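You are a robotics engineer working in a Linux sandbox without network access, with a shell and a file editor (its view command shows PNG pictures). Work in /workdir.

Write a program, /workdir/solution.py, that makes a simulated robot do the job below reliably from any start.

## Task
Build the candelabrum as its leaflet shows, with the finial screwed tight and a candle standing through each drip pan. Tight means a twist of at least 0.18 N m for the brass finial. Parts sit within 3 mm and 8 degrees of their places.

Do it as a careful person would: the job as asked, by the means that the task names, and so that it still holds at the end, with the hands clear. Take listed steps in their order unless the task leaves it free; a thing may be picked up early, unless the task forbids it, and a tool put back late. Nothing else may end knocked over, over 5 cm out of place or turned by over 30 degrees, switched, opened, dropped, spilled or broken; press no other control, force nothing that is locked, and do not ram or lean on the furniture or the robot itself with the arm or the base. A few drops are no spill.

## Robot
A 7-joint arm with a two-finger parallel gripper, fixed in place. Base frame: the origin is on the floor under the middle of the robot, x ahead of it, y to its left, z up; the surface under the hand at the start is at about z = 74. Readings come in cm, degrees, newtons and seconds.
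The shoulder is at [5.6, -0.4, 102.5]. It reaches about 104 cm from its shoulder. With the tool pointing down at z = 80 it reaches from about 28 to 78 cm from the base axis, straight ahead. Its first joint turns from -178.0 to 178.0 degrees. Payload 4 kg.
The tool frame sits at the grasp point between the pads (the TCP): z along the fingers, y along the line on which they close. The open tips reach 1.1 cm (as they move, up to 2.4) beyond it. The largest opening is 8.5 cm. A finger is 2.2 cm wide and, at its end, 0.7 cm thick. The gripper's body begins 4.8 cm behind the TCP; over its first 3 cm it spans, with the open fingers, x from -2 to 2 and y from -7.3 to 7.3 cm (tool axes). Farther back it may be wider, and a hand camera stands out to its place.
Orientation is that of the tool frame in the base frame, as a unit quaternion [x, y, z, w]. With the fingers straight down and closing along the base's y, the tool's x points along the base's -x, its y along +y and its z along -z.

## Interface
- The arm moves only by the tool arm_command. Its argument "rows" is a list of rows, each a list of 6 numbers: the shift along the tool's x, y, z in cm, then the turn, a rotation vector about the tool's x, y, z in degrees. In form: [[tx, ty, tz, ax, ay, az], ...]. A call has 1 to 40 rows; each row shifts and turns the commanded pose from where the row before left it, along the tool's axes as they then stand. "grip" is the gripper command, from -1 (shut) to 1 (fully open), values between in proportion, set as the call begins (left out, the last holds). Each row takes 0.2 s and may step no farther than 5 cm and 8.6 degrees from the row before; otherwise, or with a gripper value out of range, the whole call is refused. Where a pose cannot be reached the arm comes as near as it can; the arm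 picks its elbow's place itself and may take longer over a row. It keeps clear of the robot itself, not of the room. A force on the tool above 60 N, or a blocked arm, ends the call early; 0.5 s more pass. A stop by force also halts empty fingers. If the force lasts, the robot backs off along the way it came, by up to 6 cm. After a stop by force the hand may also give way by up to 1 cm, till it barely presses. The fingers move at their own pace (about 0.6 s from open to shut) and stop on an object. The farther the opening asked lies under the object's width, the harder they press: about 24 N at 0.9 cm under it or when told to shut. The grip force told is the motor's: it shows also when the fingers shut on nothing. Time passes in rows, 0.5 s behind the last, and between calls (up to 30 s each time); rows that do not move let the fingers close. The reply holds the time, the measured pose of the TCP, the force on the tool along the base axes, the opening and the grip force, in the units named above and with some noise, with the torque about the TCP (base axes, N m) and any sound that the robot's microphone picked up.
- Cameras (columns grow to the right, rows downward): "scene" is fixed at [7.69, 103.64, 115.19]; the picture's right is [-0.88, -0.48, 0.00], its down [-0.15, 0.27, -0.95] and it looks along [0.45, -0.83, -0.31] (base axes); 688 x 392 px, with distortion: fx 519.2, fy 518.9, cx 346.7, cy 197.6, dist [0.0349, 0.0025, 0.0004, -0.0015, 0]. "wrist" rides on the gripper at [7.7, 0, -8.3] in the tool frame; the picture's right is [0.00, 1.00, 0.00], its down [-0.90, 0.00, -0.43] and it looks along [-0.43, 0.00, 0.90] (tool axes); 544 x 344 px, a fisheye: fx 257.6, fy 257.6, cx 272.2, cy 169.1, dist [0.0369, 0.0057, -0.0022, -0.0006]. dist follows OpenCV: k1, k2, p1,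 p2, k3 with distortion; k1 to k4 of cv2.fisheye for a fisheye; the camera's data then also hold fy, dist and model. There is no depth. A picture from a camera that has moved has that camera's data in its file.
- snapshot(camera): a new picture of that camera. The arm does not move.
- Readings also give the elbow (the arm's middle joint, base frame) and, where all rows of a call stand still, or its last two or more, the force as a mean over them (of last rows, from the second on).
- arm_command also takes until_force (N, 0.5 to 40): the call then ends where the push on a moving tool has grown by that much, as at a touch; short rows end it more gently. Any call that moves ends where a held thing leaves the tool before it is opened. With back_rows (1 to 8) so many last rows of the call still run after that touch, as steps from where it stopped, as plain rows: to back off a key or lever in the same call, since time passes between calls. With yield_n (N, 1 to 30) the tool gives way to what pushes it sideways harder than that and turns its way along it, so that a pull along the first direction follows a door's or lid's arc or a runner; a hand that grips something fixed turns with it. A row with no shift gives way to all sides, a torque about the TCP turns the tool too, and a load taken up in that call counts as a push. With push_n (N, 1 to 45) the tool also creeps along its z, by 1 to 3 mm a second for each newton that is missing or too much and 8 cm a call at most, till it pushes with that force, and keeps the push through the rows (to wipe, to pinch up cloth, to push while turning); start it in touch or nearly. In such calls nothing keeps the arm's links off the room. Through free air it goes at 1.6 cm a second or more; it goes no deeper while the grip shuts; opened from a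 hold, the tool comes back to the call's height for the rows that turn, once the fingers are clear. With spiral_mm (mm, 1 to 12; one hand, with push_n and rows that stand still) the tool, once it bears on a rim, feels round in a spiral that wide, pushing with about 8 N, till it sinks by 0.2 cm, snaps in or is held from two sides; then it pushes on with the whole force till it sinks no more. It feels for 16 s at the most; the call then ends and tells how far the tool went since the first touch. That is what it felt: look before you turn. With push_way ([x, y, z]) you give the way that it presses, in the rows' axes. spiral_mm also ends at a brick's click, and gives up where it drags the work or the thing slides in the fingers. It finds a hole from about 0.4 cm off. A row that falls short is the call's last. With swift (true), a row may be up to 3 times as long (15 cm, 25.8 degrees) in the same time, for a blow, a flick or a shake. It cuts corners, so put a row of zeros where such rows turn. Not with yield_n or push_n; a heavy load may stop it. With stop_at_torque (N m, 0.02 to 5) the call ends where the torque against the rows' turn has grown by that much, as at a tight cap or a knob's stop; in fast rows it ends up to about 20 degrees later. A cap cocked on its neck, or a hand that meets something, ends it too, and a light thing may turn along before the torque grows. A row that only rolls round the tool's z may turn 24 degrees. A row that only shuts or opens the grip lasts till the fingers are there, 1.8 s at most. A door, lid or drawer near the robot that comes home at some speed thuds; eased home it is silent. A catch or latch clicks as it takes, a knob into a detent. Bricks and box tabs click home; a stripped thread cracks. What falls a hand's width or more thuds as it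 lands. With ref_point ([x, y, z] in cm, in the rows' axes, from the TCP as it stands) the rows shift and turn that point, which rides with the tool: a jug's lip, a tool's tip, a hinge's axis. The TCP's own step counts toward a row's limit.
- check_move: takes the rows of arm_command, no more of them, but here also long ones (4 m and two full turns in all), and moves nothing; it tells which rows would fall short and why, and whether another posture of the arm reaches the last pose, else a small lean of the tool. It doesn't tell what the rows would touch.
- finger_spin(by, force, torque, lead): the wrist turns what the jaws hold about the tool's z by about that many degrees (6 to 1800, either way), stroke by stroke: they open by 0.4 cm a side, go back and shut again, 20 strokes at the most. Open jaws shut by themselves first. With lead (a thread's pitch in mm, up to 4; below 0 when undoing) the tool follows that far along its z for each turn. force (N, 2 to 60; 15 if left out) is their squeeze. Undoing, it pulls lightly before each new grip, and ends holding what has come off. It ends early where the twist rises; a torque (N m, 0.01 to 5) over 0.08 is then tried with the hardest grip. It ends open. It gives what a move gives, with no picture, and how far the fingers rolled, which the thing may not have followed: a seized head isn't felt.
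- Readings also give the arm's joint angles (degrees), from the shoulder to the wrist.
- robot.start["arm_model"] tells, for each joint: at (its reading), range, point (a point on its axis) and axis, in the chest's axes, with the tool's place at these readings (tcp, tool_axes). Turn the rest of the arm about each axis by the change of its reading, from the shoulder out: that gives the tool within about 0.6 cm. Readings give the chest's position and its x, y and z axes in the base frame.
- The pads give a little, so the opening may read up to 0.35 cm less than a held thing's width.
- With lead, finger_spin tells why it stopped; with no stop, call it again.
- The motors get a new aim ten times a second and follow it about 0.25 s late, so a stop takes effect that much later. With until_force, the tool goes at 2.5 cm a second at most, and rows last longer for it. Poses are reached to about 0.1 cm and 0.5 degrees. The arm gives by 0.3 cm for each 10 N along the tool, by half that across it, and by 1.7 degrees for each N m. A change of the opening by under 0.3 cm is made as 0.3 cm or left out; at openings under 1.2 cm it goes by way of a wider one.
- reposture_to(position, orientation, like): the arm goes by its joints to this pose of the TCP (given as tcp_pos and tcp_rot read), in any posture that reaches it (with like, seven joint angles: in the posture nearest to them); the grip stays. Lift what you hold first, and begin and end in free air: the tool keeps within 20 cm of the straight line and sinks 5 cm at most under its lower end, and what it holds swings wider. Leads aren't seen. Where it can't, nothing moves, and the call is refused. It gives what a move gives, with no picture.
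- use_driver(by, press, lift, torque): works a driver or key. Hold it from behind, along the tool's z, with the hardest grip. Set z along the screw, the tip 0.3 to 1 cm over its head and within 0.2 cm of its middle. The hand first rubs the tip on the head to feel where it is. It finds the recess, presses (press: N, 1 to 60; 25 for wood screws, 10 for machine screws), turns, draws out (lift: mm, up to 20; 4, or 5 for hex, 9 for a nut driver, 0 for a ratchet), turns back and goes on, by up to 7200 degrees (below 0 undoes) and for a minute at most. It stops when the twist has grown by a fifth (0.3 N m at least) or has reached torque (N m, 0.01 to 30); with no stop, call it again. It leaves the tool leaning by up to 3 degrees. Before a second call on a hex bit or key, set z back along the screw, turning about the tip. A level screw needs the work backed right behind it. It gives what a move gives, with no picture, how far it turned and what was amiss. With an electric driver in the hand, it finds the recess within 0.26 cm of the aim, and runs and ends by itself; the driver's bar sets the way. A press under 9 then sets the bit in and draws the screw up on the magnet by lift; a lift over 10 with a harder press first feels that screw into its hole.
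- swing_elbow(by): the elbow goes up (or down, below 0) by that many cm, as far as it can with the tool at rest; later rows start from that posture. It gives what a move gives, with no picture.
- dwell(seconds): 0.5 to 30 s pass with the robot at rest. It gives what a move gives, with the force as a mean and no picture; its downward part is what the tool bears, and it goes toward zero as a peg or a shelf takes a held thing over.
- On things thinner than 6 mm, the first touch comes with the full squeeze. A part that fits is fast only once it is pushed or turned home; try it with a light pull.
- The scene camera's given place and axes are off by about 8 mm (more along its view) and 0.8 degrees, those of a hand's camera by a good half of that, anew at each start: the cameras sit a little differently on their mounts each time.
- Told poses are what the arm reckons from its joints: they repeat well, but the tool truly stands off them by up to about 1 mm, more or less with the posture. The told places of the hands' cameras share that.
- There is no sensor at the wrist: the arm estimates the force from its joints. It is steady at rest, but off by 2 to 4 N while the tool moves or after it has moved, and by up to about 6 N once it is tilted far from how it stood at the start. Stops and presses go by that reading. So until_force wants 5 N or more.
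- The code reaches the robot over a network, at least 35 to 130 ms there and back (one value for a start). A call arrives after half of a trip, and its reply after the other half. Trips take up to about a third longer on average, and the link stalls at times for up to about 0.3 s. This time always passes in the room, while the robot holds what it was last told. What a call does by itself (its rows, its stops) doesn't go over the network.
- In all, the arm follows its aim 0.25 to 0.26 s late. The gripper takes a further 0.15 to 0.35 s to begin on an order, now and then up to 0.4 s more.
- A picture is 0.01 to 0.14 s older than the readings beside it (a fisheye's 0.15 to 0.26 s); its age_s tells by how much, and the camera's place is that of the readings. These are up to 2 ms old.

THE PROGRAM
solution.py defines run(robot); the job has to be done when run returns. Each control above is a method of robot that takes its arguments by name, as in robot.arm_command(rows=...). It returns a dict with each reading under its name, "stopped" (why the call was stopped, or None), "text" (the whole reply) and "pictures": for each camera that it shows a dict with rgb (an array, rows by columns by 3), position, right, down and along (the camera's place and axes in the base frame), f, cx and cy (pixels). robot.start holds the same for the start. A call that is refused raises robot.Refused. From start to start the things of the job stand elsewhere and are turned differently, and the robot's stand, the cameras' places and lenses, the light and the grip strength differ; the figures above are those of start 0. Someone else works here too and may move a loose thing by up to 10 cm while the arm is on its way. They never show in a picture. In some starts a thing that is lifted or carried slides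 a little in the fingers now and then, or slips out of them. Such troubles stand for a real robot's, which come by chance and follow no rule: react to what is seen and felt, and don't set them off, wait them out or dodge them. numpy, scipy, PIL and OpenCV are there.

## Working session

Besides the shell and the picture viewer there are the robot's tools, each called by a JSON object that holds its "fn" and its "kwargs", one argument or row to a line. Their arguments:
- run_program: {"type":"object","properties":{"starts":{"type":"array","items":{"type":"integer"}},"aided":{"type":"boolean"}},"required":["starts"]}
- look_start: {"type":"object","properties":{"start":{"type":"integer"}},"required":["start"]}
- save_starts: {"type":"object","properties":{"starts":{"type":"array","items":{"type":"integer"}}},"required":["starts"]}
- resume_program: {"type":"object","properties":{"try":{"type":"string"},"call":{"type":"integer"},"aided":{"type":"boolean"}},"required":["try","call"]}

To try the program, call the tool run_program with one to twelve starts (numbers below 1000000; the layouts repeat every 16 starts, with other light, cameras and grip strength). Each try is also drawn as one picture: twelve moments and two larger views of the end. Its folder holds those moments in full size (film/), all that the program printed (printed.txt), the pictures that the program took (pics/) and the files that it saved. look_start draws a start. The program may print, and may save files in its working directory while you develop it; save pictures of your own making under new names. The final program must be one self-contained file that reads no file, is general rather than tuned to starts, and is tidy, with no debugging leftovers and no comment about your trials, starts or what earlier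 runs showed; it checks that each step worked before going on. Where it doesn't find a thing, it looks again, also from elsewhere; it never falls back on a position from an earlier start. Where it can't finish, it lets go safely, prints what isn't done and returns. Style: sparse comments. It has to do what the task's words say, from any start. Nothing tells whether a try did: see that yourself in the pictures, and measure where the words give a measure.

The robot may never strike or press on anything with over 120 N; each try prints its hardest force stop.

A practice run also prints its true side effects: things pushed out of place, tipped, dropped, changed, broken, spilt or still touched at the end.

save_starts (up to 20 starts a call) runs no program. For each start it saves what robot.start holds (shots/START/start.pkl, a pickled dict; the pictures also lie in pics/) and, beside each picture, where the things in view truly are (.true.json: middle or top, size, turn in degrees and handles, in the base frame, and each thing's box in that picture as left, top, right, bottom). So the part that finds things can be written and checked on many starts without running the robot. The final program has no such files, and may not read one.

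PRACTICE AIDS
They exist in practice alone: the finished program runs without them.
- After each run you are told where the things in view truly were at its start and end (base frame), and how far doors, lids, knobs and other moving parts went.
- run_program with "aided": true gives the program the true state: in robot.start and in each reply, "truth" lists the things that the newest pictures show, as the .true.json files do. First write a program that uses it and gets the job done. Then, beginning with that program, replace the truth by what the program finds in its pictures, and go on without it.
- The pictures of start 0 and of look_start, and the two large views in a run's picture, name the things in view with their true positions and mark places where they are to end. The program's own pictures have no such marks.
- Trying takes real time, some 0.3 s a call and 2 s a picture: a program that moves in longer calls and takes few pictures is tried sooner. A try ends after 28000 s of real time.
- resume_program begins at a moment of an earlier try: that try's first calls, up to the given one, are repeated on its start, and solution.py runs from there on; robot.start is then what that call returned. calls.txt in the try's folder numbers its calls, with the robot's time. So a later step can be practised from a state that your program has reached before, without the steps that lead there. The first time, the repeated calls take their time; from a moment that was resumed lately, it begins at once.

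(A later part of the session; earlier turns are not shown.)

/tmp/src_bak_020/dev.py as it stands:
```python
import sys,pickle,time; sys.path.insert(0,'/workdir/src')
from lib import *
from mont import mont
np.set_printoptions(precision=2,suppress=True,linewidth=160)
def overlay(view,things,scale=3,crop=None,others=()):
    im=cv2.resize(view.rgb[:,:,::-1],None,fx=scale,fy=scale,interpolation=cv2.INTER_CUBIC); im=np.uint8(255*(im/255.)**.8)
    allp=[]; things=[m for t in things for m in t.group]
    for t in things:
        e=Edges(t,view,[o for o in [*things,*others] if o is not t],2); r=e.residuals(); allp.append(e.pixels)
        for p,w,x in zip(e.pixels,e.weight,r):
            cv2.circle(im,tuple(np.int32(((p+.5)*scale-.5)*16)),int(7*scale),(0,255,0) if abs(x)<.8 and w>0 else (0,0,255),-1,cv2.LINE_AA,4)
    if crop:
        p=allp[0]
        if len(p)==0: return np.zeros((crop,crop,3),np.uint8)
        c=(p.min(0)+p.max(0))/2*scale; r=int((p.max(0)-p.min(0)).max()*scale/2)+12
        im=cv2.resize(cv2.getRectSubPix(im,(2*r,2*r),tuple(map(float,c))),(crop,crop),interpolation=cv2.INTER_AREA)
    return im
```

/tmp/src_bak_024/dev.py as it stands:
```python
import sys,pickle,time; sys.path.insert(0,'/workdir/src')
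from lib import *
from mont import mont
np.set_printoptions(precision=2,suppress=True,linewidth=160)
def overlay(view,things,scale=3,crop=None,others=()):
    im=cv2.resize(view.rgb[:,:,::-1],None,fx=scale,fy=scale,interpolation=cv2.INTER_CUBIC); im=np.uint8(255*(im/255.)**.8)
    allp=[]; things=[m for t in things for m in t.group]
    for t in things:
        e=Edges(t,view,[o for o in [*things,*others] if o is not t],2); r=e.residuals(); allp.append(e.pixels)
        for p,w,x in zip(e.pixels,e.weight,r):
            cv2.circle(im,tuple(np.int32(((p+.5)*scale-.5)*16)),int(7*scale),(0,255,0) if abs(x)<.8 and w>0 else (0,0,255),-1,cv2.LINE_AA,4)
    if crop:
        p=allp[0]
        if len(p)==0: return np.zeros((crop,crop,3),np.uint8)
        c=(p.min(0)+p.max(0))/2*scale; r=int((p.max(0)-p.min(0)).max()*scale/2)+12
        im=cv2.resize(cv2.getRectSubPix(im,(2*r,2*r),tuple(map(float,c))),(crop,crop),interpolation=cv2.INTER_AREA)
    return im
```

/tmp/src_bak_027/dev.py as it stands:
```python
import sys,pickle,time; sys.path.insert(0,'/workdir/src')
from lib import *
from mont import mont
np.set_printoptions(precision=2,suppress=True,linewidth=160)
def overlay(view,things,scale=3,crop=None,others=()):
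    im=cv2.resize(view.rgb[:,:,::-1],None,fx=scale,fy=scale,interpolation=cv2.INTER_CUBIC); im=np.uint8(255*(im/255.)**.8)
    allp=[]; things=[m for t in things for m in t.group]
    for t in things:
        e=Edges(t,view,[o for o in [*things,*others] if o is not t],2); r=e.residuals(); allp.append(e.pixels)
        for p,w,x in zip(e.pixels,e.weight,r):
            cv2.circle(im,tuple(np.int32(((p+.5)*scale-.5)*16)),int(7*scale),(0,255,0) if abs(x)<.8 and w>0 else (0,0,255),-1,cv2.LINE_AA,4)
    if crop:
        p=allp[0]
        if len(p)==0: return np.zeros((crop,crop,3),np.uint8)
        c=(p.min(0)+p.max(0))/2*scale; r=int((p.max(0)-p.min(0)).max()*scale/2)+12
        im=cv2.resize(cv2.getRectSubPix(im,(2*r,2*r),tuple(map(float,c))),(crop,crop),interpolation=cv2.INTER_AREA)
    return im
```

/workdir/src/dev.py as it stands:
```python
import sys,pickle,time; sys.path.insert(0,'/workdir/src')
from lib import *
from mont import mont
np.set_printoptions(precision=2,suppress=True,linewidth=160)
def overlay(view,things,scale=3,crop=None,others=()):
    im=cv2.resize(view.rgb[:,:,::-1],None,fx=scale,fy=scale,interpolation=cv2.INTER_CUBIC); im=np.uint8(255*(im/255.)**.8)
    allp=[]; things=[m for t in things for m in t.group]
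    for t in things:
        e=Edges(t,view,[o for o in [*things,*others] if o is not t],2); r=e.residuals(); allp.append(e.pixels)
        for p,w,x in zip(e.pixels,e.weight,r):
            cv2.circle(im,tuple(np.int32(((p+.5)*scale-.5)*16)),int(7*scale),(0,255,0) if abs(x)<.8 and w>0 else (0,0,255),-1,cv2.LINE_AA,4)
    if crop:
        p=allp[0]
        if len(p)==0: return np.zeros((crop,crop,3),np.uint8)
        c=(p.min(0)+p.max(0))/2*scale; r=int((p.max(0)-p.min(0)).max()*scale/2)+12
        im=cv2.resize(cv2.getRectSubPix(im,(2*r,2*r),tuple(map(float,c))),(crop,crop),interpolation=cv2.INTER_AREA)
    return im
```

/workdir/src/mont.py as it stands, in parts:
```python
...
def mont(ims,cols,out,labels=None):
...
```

{"fn": "run_program", "kwargs": {
  "starts": [69,72,73,74,75,76,77,78]
}}

```text
start 69: the program ran to its end; ended at 1509 s after 758 calls; force stops 0; side effects: none; picture: runs/029_start69/film.png
truly, at the start (base frame, cm): marble base middle [65.4, -23.6, 83.7], turned 168.0 degrees; blue glass stem middle [34.7, -35.7, 77.3], turned 56.0 degrees; brass arm hub middle [28.4, -62.3, 75.6], turned -71.0 degrees; blue glass crown middle [49.6, -50.8, 76.0], turned 36.0 degrees; brass candle arm middle [43.6, 11.8, 75.1], turned -68.0 degrees; glass drip pan middle [69.9, -61.4, 75.0], turned 19.0 degrees; short yellow candle middle [49.8, -5.3, 80.7], turned -99.0 degrees; brass candle arm middle [53.4, -15.0, 75.1], turned 100.0 degrees; glass drip pan middle [53.7, -60.7, 75.0], turned 49.0 degrees; short yellow candle middle [55.7, -6.3, 80.7], turned -99.0 degrees; brass candle arm middle [39.9, -5.8, 75.1], turned -56.0 degrees; glass drip pan middle [57.8, -38.8, 75.0], turned -113.0 degrees; short yellow candle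 middle [61.6, -7.3, 80.7], turned -99.0 degrees; brass candle arm middle [69.4, -0.6, 77.5], turned 53.0 degrees; glass drip pan middle [68.3, -37.3, 75.0], turned -44.0 degrees; short yellow candle middle [67.6, -8.2, 80.7], turned -99.0 degrees
truly, at the end (base frame, cm): marble base middle [65.4, -23.6, 83.7], turned 168.0 degrees; blue glass stem middle [65.4, -23.6, 81.7], turned 33.0 degrees; brass arm hub middle [65.4, -23.6, 86.6], turned 168.0 degrees; blue glass crown middle [65.4, -23.6, 90.2], turned 73.0 degrees; brass candle arm middle [64.1, -30.0, 88.7], turned -102.0 degrees; glass drip pan middle [75.5, -25.6, 91.9], turned 26.0 degrees; short yellow candle middle [63.3, -33.8, 94.9], turned -120.0 degrees; brass candle arm middle [66.7, -17.2, 88.7], turned 78.0 degrees; glass drip pan middle [67.5, -13.5, 91.9], turned 107.0 degrees; short yellow candle middle [55.2, -21.5, 95.0], turned -131.0 degrees; brass candle arm middle [59.0, -22.3, 88.7], turned 168.0 degrees; glass drip pan middle [55.3, -21.5, 91.9], turned -96.0 degrees; short yellow candle middle [67.5, -13.3, 94.9], turned -110.0 degrees; brass candle arm middle [71.8, -24.9, 88.7], turned -12.0 degrees; glass drip pan middle [63.2, -33.7, 91.9], turned -29.0 degrees; short yellow candle middle [75.5, -25.6, 95.0], turned -80.0 degrees

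start 72: the program ran to its end; ended at 1575 s after 785 calls; force stops 0; side effects: none; picture: runs/029_start72/film.png
truly, at the start (base frame, cm): marble base middle [66.4, 14.6, 83.7], turned -15.0 degrees; blue glass stem middle [53.2, 1.5, 77.3], turned 92.0 degrees; brass arm hub middle [44.7, 3.6, 75.6], turned 140.0 degrees; blue glass crown middle [80.9, 3.5, 76.0], turned 62.0 degrees; brass candle arm middle [42.4, 37.5, 75.1], turned -13.0 degrees; glass drip pan middle [58.0, -21.4, 75.0], turned -172.0 degrees; short yellow candle middle [53.0, 29.8, 80.7], turned -85.0 degrees; brass candle arm middle [54.2, 39.7, 77.5], turned -91.0 degrees; glass drip pan middle [48.8, -16.5, 75.0], turned -37.0 degrees; short yellow candle middle [59.0, 30.2, 80.7], turned -85.0 degrees; brass candle arm middle [50.7, 28.3, 75.2], turned -74.0 degrees; glass drip pan middle [59.6, -8.6, 75.0], turned -81.0 degrees; short yellow candle middle [65.0, 30.7, 80.7], turned -85.0 degrees; brass candle arm middle [63.0, 39.6, 77.5], turned 28.0 degrees; glass drip pan middle [74.1, -17.4, 75.0], turned 14.0 degrees; short yellow candle middle [70.9, 31.2, 80.7], turned -85.0 degrees
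truly, at the end (base frame, cm): marble base middle [66.4, 14.6, 83.7], turned -15.0 degrees; blue glass stem middle [66.3, 14.6, 81.7], turned 67.0 degrees; brass arm hub middle [66.4, 14.7, 86.6], turned 75.0 degrees; blue glass crown middle [66.4, 14.7, 90.2], turned 36.0 degrees; brass candle arm middle [68.1, 21.0, 88.7], turned 75.0 degrees; glass drip pan middle [56.4, 17.4, 91.9], turned -139.0 degrees; short yellow candle middle [56.3, 17.3, 95.0], turned -100.0 degrees; brass candle arm middle [72.7, 13.0, 88.7], turned -15.0 degrees; glass drip pan middle [63.6, 4.7, 91.9], turned -51.0 degrees; short yellow candle middle [76.4, 12.0, 95.0], turned -96.0 degrees; brass candle arm middle [64.7, 8.4, 88.7], turned -105.0 degrees; glass drip pan middle [68.9, 24.6, 91.9], turned -38.0 degrees; short yellow candle middle [69.1, 24.7, 95.0], turned -92.0 degrees; brass candle arm middle [60.1, 16.3, 88.7], turned 165.0 degrees; glass drip pan middle [76.4, 12.1, 91.9], turned 41.0 degrees; short yellow candle middle [63.6, 4.6, 95.0], turned -112.0 degrees

start 73: the program ran to its end; ended at 1434 s after 719 calls; force stops 0; side effects: none; picture: runs/029_start73/film.png
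truly, at the start (base frame, cm): marble base middle [67.7, 24.4, 83.7], turned 169.0 degrees; blue glass stem middle [53.2, 27.0, 77.3], turned 138.0 degrees; brass arm hub middle [54.4, 7.1, 75.6], turned -131.0 degrees; blue glass crown middle [70.9, -15.8, 76.0], turned 7.0 degrees; brass candle arm middle [33.5, 55.4, 75.1], turned 120.0 degrees; glass drip pan middle [40.3, 21.9, 75.0], turned -121.0 degrees; short yellow candle middle [41.8, 43.0, 80.7], turned -98.0 degrees; brass candle arm middle [60.8, 50.1, 75.9], turned 76.0 degrees; glass drip pan middle [35.2, 5.4, 75.0], turned -103.0 degrees; short yellow candle middle [47.8, 42.2, 80.7], turned -98.0 degrees; brass candle arm middle [80.8, 57.7, 76.7], turned 143.0 degrees; glass drip pan middle [81.7, 4.2, 75.0], turned 78.0 degrees; short yellow candle middle [53.7, 41.4, 80.7], turned -98.0 degrees; brass candle arm middle [68.8, 41.7, 75.1], turned 173.0 degrees; glass drip pan middle [60.4, -13.7, 75.0], turned -109.0 degrees; short yellow candle middle [59.7, 40.5, 80.7], turned -98.0 degrees
truly, at the end (base frame, cm): marble base middle [67.7, 24.4, 83.7], turned 169.0 degrees; blue glass stem middle [67.7, 24.3, 81.7], turned 52.0 degrees; brass arm hub middle [67.7, 24.4, 86.6], turned -11.0 degrees; blue glass crown middle [67.7, 24.4, 90.2], turned 48.0 degrees; brass candle arm middle [74.1, 23.1, 88.7], turned -11.0 degrees; glass drip pan middle [57.7, 26.5, 91.9], turned -71.0 degrees; short yellow candle middle [65.8, 14.2, 94.9], turned -148.0 degrees; brass candle arm middle [61.3, 25.7, 88.7], turned 169.0 degrees; glass drip pan middle [77.8, 22.4, 91.9], turned 5.0 degrees; short yellow candle middle [69.7, 34.6, 94.9], turned -86.0 degrees; brass candle arm middle [69.0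, 30.8, 88.7], turned 79.0 degrees; glass drip pan middle [69.7, 34.4, 91.9], turned 112.0 degrees; short yellow candle middle [77.9, 22.4, 95.0], turned 179.0 degrees; brass candle arm middle [66.5, 18.0, 88.7], turned -101.0 degrees; glass drip pan middle [65.7, 14.2, 91.9], turned -96.0 degrees; short yellow candle middle [57.6, 26.4, 95.0], turned -114.0 degrees

start 74: the program ran to its end; ended at 1402 s after 710 calls; force stops 0; side effects: none; picture: runs/029_start74/film.png
truly, at the start (base frame, cm): marble base middle [60.0, -11.9, 83.7], turned 175.0 degrees; blue glass stem middle [41.0, 3.4, 77.3], turned 96.0 degrees; brass arm hub middle [66.6, 7.9, 75.6], turned -166.0 degrees; blue glass crown middle [64.4, -27.7, 76.0], turned 111.0 degrees; brass candle arm middle [56.9, 12.9, 76.7], turned -112.0 degrees; glass drip pan middle [41.7, -5.0, 75.0], turned -77.0 degrees; short yellow candle middle [52.2, 22.9, 80.7], turned -92.0 degrees; brass candle arm middle [54.5, 30.9, 75.9], turned -44.0 degrees; glass drip pan middle [40.0, -19.6, 75.0], turned -65.0 degrees; short yellow candle middle [58.2, 22.7, 80.7], turned -92.0 degrees; brass candle arm middle [41.1, 32.6, 76.7], turned 136.0 degrees; glass drip pan middle [76.3, -33.8, 75.0], turned 18.0 degrees; short yellow candle middle [64.2, 22.5, 80.7], turned -92.0 degrees; brass candle arm middle [70.7, 33.2, 77.5], turned -23.0 degrees; glass drip pan middle [54.7, -41.4, 75.0], turned 12.0 degrees; short yellow candle middle [70.2, 22.3, 80.7], turned -92.0 degrees
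truly, at the end (base frame, cm): marble base middle [60.0, -11.9, 83.7], turned 175.0 degrees; blue glass stem middle [60.1, -11.8, 81.7], turned 37.0 degrees; brass arm hub middle [60.0, -11.8, 86.6], turned 175.0 degrees; blue glass crown middle [60.0, -11.8, 90.2], turned 146.0 degrees; brass candle arm middle [66.5, -12.4, 88.7], turned -5.0 degrees; glass drip pan middle [49.8, -10.8, 91.9], turned -88.0 degrees; short yellow candle middle [49.7, -10.8, 95.0], turned -118.0 degrees; brass candle arm middle [53.5, -11.2, 88.7], turned 175.0 degrees; glass drip pan middle [59.0, -22.0, 91.9], turned -32.0 degrees; short yellow candle middle [70.4, -12.8, 95.0], turned -123.0 degrees; brass candle arm middle [60.6, -5.3, 88.7], turned 85.0 degrees; glass drip pan middle [60.8, -1.5, 91.9], turned 79.0 degrees; short yellow candle middle [60.9, -1.4, 94.9], turned -94.0 degrees; brass candle arm middle [59.4, -18.3, 88.7], turned -95.0 degrees; glass drip pan middle [70.3, -12.7, 91.9], turned 51.0 degrees; short yellow candle middle [59.1, -22.1, 95.0], turned -156.0 degrees

start 75: the program ran to its end; ended at 1332 s after 675 calls; force stops 0; side effects: none; picture: runs/029_start75/film.png
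truly, at the start (base frame, cm): marble base middle [68.8, -13.7, 83.7], turned 174.0 degrees; blue glass stem middle [39.4, -9.4, 77.3], turned -71.0 degrees; brass arm hub middle [56.4, -26.5, 75.6], turned 165.0 degrees; blue glass crown middle [64.8, -43.0, 76.0], turned -147.0 degrees; brass candle arm middle [55.9, -1.0, 76.7], turned -11.0 degrees; glass drip pan middle [43.5, -19.0, 75.0], turned -135.0 degrees; short yellow candle middle [56.4, 7.6, 80.7], turned -96.0 degrees; brass candle arm middle [68.9, 13.8, 77.5], turned -132.0 degrees; glass drip pan middle [81.2, -46.9, 75.0], turned 62.0 degrees; short yellow candle middle [62.4, 7.0, 80.7], turned -96.0 degrees; brass candle arm middle [40.4, 11.9, 75.1], turned -11.0 degrees; glass drip pan middle [41.7, -48.3, 75.0], turned 145.0 degrees; short yellow candle middle [68.3, 6.3, 80.7], turned -96.0 degrees; brass candle arm middle [79.3, 18.0, 77.0], turned 60.0 degrees; glass drip pan middle [53.1, -40.6, 75.0], turned 88.0 degrees; short yellow candle middle [74.3, 5.7, 80.7], turned -96.0 degrees
truly, at the end (base frame, cm): marble base middle [68.8, -13.7, 83.7], turned 174.0 degrees; blue glass stem middle [68.8, -13.6, 81.7], turned -102.0 degrees; brass arm hub middle [68.9, -13.7, 86.6], turned 84.0 degrees; blue glass crown middle [68.8, -13.6, 90.2], turned -156.0 degrees; brass candle arm middle [68.2, -20.2, 88.7], turned -96.0 degrees; glass drip pan middle [58.6, -12.6, 91.9], turned -90.0 degrees; short yellow candle middle [69.9, -3.3, 95.0], turned -111.0 degrees; brass candle arm middle [62.4, -13.0, 88.7], turned 174.0 degrees; glass drip pan middle [79.1, -14.6, 91.9], turned 113.0 degrees; short yellow candle middle [67.8, -24.0, 95.0], turned -123.0 degrees; brass candle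 arm middle [69.5, -7.2, 88.7], turned 84.0 degrees; glass drip pan middle [67.7, -23.9, 91.9], turned 179.0 degrees; short yellow candle middle [58.4, -12.6, 94.9], turned -96.0 degrees; brass candle arm middle [75.4, -14.3, 88.7], turned -6.0 degrees; glass drip pan middle [69.9, -3.4, 91.9], turned 160.0 degrees; short yellow candle middle [79.2, -14.7, 94.9], turned -55.0 degrees

start 76: the program ran to its end; ended at 1508 s after 792 calls; force stops 0; side effects: none; picture: runs/029_start76/film.png
truly, at the start (base frame, cm): marble base middle [64.4, -28.3, 83.7], turned -80.0 degrees; blue glass stem middle [60.3, -54.0, 77.3], turned 139.0 degrees; brass arm hub middle [50.0, -35.3, 75.6], turned 20.0 degrees; blue glass crown middle [37.4, -54.3, 76.0], turned -94.0 degrees; brass candle arm middle [47.7, 4.8, 77.0], turned 118.0 degrees; glass drip pan middle [34.5, -62.9, 75.0], turned 31.0 degrees; short yellow candle middle [51.2, -6.1, 80.7], turned -88.0 degrees; brass candle arm middle [45.4, -20.0, 76.7], turned 52.0 degrees; glass drip pan middle [45.9, -61.3, 75.0], turned 114.0 degrees; short yellow candle middle [57.2, -5.9, 80.7], turned -88.0 degrees; brass candle arm middle [62.8, 6.2, 78.5], turned -88.0 degrees; glass drip pan middle [81.1, -60.9, 75.0], turned -1.0 degrees; short yellow candle middle [63.2, -5.7, 80.7], turned -88.0 degrees; brass candle arm middle [76.5, 10.4, 75.1], turned -148.0 degrees; glass drip pan middle [56.0, -64.3, 75.0], turned 77.0 degrees; short yellow candle middle [69.2, -5.6, 80.7], turned -88.0 degrees
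truly, at the end (base frame, cm): marble base middle [64.5, -28.3, 83.7], turned -80.0 degrees; blue glass stem middle [64.5, -28.3, 81.7], turned -179.0 degrees; brass arm hub middle [64.5, -28.3, 86.6], turned -80.0 degrees; blue glass crown middle [64.5, -28.3, 90.2], turned -94.0 degrees; brass candle arm middle [63.4, -21.9, 88.7], turned 100.0 degrees; glass drip pan middle [62.9, -18.2, 91.9], turned 55.0 degrees; short yellow candle middle [62.8, -18.0, 95.0], turned -126.0 degrees; brass candle arm middle [70.9, -27.2, 88.7], turned 10.0 degrees; glass drip pan middle [54.3, -30.0, 91.9], turned 165.0 degrees; short yellow candle middle [54.3, -30.1, 94.9], turned -114.0 degrees; brass candle arm middle [58.0, -29.4, 88.7], turned -170.0 degrees; glass drip pan middle [66.2, -38.5, 91.9], turned 52.0 degrees; short yellow candle middle [66.3, -38.6, 95.0], turned -120.0 degrees; brass candle arm middle [65.6, -34.7, 88.7], turned -80.0 degrees; glass drip pan middle [74.6, -26.5, 91.9], turned 123.0 degrees; short yellow candle middle [74.8, -26.5, 94.9], turned -6.0 degrees

start 77: the program ran to its end; ended at 1586 s after 763 calls; force stops 0; side effects: none; picture: runs/029_start77/film.png
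truly, at the start (base frame, cm): marble base middle [43.6, 6.1, 83.7], turned -173.0 degrees; blue glass stem middle [58.3, 13.7, 77.3], turned -104.0 degrees; brass arm hub middle [71.3, 15.9, 75.6], turned -75.0 degrees; blue glass crown middle [75.2, -21.5, 76.0], turned -17.0 degrees; brass candle arm middle [69.9, 29.8, 75.1], turned -76.0 degrees; glass drip pan middle [44.5, -17.6, 75.0], turned 94.0 degrees; short yellow candle middle [53.3, 40.9, 80.7], turned -98.0 degrees; brass candle arm middle [56.4, 48.2, 75.9], turned -21.0 degrees; glass drip pan middle [46.2, -7.5, 75.0], turned 82.0 degrees; short yellow candle middle [59.2, 40.1, 80.7], turned -98.0 degrees; brass candle arm middle [45.5, 41.5, 76.7], turned -76.0 degrees; glass drip pan middle [56.6, -23.4, 75.0], turned 170.0 degrees; short yellow candle middle [65.1, 39.2, 80.7], turned -98.0 degrees; brass candle arm middle [78.1, 41.8, 76.2], turned 167.0 degrees; glass drip pan middle [67.2, -2.7, 75.0], turned 90.0 degrees; short yellow candle middle [71.1, 38.3, 80.7], turned -98.0 degrees
truly, at the end (base frame, cm): marble base middle [43.6, 6.1, 83.7], turned -173.0 degrees; blue glass stem middle [43.6, 6.0, 81.7], turned -112.0 degrees; brass arm hub middle [43.6, 6.1, 86.6], turned -83.0 degrees; blue glass crown middle [43.7, 6.1, 90.2], turned 52.0 degrees; brass candle arm middle [50.1, 6.9, 88.7], turned 7.0 degrees; glass drip pan middle [44.9, -4.2, 91.9], turned 128.0 degrees; short yellow candle middle [33.3, 4.7, 94.9], turned -170.0 degrees; brass candle arm middle [44.5, -0.4, 88.7], turned -83.0 degrees; glass drip pan middle [33.3, 4.7, 91.9], turned 155.0 degrees; short yellow candle middle [45.0, -4.2, 95.0], turned 149.0 degrees; brass candle arm middle [42.8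, 12.6, 88.7], turned 97.0 degrees; glass drip pan middle [42.2, 16.3, 91.9], turned -88.0 degrees; short yellow candle middle [42.2, 16.4, 95.0], turned -51.0 degrees; brass candle arm middle [37.1, 5.2, 88.7], turned -173.0 degrees; glass drip pan middle [53.8, 7.4, 91.9], turned 106.0 degrees; short yellow candle middle [53.9, 7.5, 94.9], turned -150.0 degrees

start 78: the program ran to its end; ended at 1265 s after 620 calls; force stops 0; side effects: none; picture: runs/029_start78/film.png
truly, at the start (base frame, cm): marble base middle [61.2, 11.8, 83.7], turned -93.0 degrees; blue glass stem middle [42.7, 17.3, 77.3], turned 86.0 degrees; brass arm hub middle [58.7, -13.8, 75.6], turned -105.0 degrees; blue glass crown middle [46.0, 4.8, 76.0], turned 160.0 degrees; brass candle arm middle [50.6, 53.4, 75.5], turned -14.0 degrees; glass drip pan middle [65.8, -4.1, 75.0], turned 126.0 degrees; short yellow candle middle [52.2, 41.0, 80.7], turned -107.0 degrees; brass candle arm middle [63.0, 45.1, 77.5], turned 149.0 degrees; glass drip pan middle [56.7, -4.6, 75.0], turned -167.0 degrees; short yellow candle middle [57.9, 39.3, 80.7], turned -107.0 degrees; brass candle arm middle [58.5, 28.2, 76.7], turned -78.0 degrees; glass drip pan middle [81.0, -21.8, 75.0], turned 134.0 degrees; short yellow candle middle [63.7, 37.6, 80.7], turned -107.0 degrees; brass candle arm middle [74.0, 20.0, 76.7], turned -75.0 degrees; glass drip pan middle [73.3, 5.8, 75.0], turned 140.0 degrees; short yellow candle middle [69.4, 35.9, 80.7], turned -107.0 degrees
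truly, at the end (base frame, cm): marble base middle [61.2, 11.8, 83.7], turned -93.0 degrees; blue glass stem middle [61.2, 11.8, 81.7], turned 101.0 degrees; brass arm hub middle [61.1, 11.8, 86.6], turned -92.0 degrees; blue glass crown middle [61.2, 11.8, 90.2], turned -174.0 degrees; brass candle arm middle [54.6, 12.1, 88.7], turned 178.0 degrees; glass drip pan middle [50.8, 12.3, 91.9], turned 170.0 degrees; short yellow candle middle [50.7, 12.3, 94.9], turned -102.0 degrees; brass candle arm middle [61.4, 18.3, 88.7], turned 88.0 degrees; glass drip pan middle [60.7, 1.4, 91.9], turned -175.0 degrees; short yellow candle middle [71.5, 11.4, 95.0], turned -143.0 degrees; brass candle arm middle [60.9, 5.2, 88.7], turned -92.0 degrees; glass drip pan middle [71.4, 11.4, 91.9], turned 166.0 degrees; short yellow candle middle [60.8, 1.4, 95.0], turned -165.0 degrees; brass candle arm middle [67.7, 11.5, 88.7], turned -2.0 degrees; glass drip pan middle [61.6, 22.1, 91.9], turned 168.0 degrees; short yellow candle middle [61.6, 22.2, 95.0], turned -91.0 degrees
```

```bash
cd /workdir/src; ls ../runs/029_start72/film | tr '\n' ' '; cat ../runs/029_start7*/printed.txt | head; cat > t36.py <<'EOF'
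import sys; args=sys.argv[1:]
from t27 import *
ims=[];labs=[]
for run in args:
    d='/workdir/runs/'+run; calls=[l.split() for l in open(d+'/calls.txt')]
    spins=[int(c[0]) for c in calls if c[3]=='finger_spin']
    fs=sorted(glob.glob(d+'/pics/*_wrist.png'),key=lambda f:int(os.path.basename(f).split('_')[0])); num=[int(os.path.basename(f).split('_')[0]) for f in fs]
    after=next(f for f,n in zip(fs,num) if n>spins[-1])
    ims+=[cv2.imread(after)[120:344,122:422],cv2.imread(fs[-2])[20:244,122:422]]; labs+=[run[4:]+' %d spins'%len(spins),'end']
mont(ims,4,'/workdir/v/a.png',labs)
EOF
python t36.py 029_start{69,72,73,74,75,76,77,78}
```

```text
00_0s.png 01_46s.png 02_125s.png 03_188s.png 04_266s.png 05_380s.png 06_476s.png 07_676s.png 08_928s.png 09_1199s.png 10_1404s.png 11_1575s.png 
```

View /workdir/v/a.png

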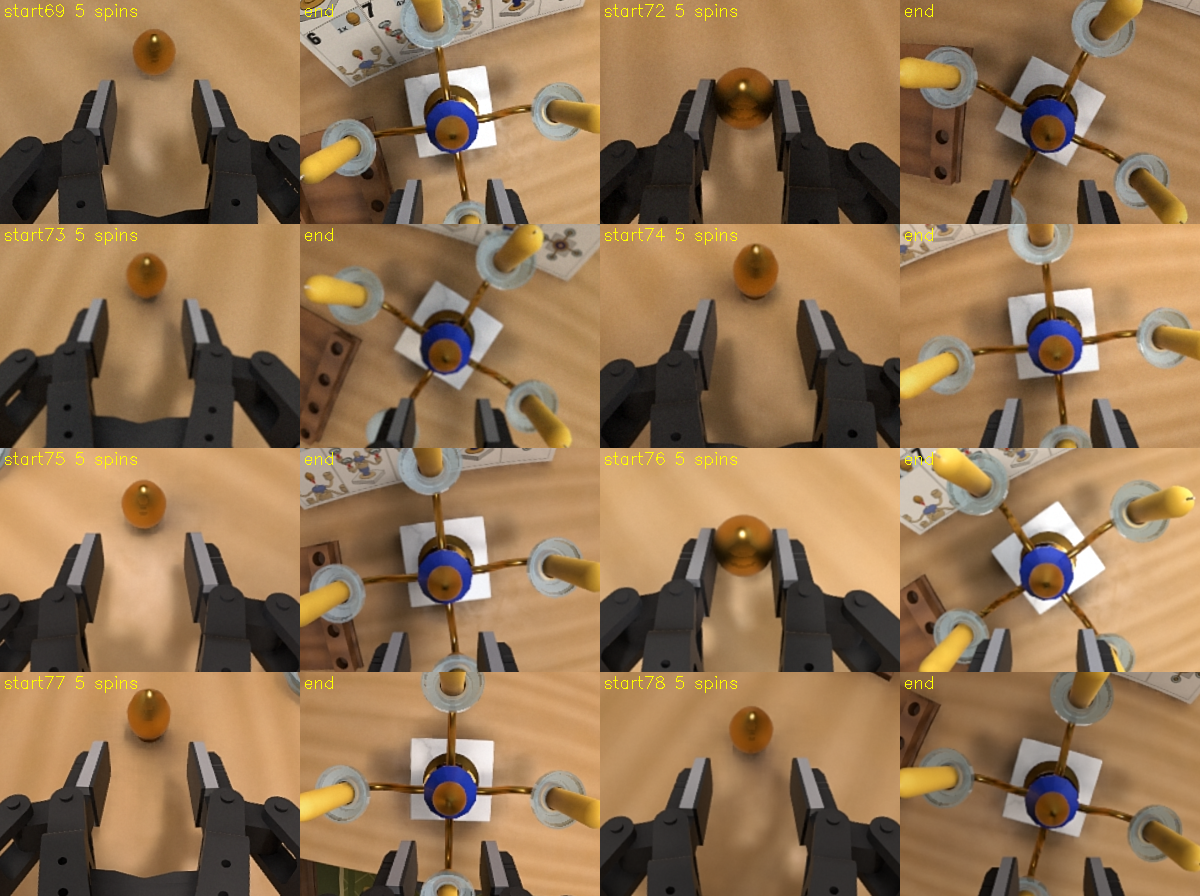

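```bash
cd /workdir/src; cat > t36.py <<'EOF'
import sys; args=sys.argv[1:]
from t27 import *
def shots(run):
    d='/workdir/runs/'+run; calls=[l.split() for l in open(d+'/calls.txt')]
    fs=sorted(glob.glob(d+'/pics/*_wrist.png'),key=lambda f:int(os.path.basename(f).split('_')[0]))[1:]
    snaps=[int(c[0]) for c in calls if c[3]=='snapshot']
    return calls,fs,snaps
if __name__=='__main__':
  ims=[];labs=[]
  for run in args:
    calls,fs,snaps=shots(run); spins=[int(c[0]) for c in calls if c[3]=='finger_spin']; print(run,len(fs),len(snaps),len(spins))
    after=next(f for f,n in zip(fs,snaps) if n>spins[-1])
    ims+=[cv2.imread(after)[120:344,122:422],cv2.imread(fs[-2])[20:244,122:422]]; labs+=[run[4:]+' tightened','end']
  mont(ims,4,'/workdir/v/a.png',labs)
EOF
python t36.py 029_start{69,72,73,74,75,76,77,78}; cat p4_arm.py | sed -n '/^class Hand/,$p'
```

```text
029_start69 134 134 5
029_start72 146 146 5
029_start73 126 126 5
029_start74 127 127 5
029_start75 122 122 5
029_start76 147 147 5
029_start77 134 134 5
029_start78 111 111 5
class Hand:
    """The robot's controls, in terms of tool poses."""

    def __init__(self, robot):
        self.robot, self.reading = robot, robot.start
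        self.kinematics = Kinematics(robot.start)
        self.lens = Lens(robot.start['pictures']['wrist'])
        self.wood = None

    def do(self, control, **arguments):
        try:
            self.reading = getattr(self.robot, control)(**arguments)
        except self.robot.Refused as refusal:
            raise Refusal(f'{control} was refused: {refusal}') from None
        return self.reading['stopped']

    @property
    def tool(self):
        return pose(self.reading['tcp_pos'], Rotation.from_quat(self.reading['tcp_rot']).as_matrix())

    @property
    def joints(self):
        return np.array(self.reading['joint angles'], float)

    @property
    def opening(self):
        return float(np.clip(self.reading['opening'], 0, 8.5))

    @property
    def force(self):
        return np.array(self.reading['force'], float)

    def move(self, target, pace=2.0, **options):
        """Goes straight to the target by so many cm a row; tells why it stopped short, if it did."""
        start = self.tool
        distance, angle = gap(start, target)
        count = int(max(distance / pace, angle / min(6.0, 5 * pace))) + 1
        return self.follow([blend(start, target, (k + 1) / count) for k in range(count)], **options)

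    def follow(self, stations, **options):
        steps = [inverse(a) @ b for a, b in zip([self.tool, *stations], stations)]
        rows = [[*step[:3, 3].tolist(), *rotation_between(np.eye(4), step).tolist()] for step in steps]
        for k in range(0, len(rows), 40):
            stopped = self.do('arm_command', rows=rows[k:k + 40], **options)
            if stopped:
                return stopped
        return None

    def press(self, stations, force=7, **options):
        """Passes the stations while bearing down lightly."""
        return self.follow(stations, push_n=force, push_way=(-self.tool[2, :3]).tolist(), **options)

    def swing(self, joints, splits=3):
        """Goes straight by the joints; a way that the robot declines is taken in halves, or in rows if it is short."""
        tool = self.kinematics.tool_at(joints)
        try:
            return self.do('reposture_to', position=tool[:3, 3].tolist(), like=joints.tolist(),
                           orientation=Rotation.from_matrix(tool[:3, :3]).as_quat().tolist())
        except Refusal:
            if np.abs(joints - self.joints).max() < 12:
                return self.move(tool, until_force=20)
            if not splits:
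                raise
        return self.swing((self.joints + joints) / 2, splits - 1) or self.swing(joints, splits - 1)

    def grip(self, opening):
        for _ in range(3):
            before = self.opening
            self.do('arm_command', rows=[[0] * 6] * 2, grip=float(np.clip(opening / 4.25 - 1, -1, 1)))
            if abs(self.opening - opening) < 0.25 or self.reading['grasp_force'] > 10 and abs(self.opening - before) < 0.05:
                break

    def look(self):
        self.do('dwell', seconds=0.5)
        return View(self.robot.snapshot(camera='wrist')['pictures']['wrist'], self.lens, self.opening, self.wood)
```

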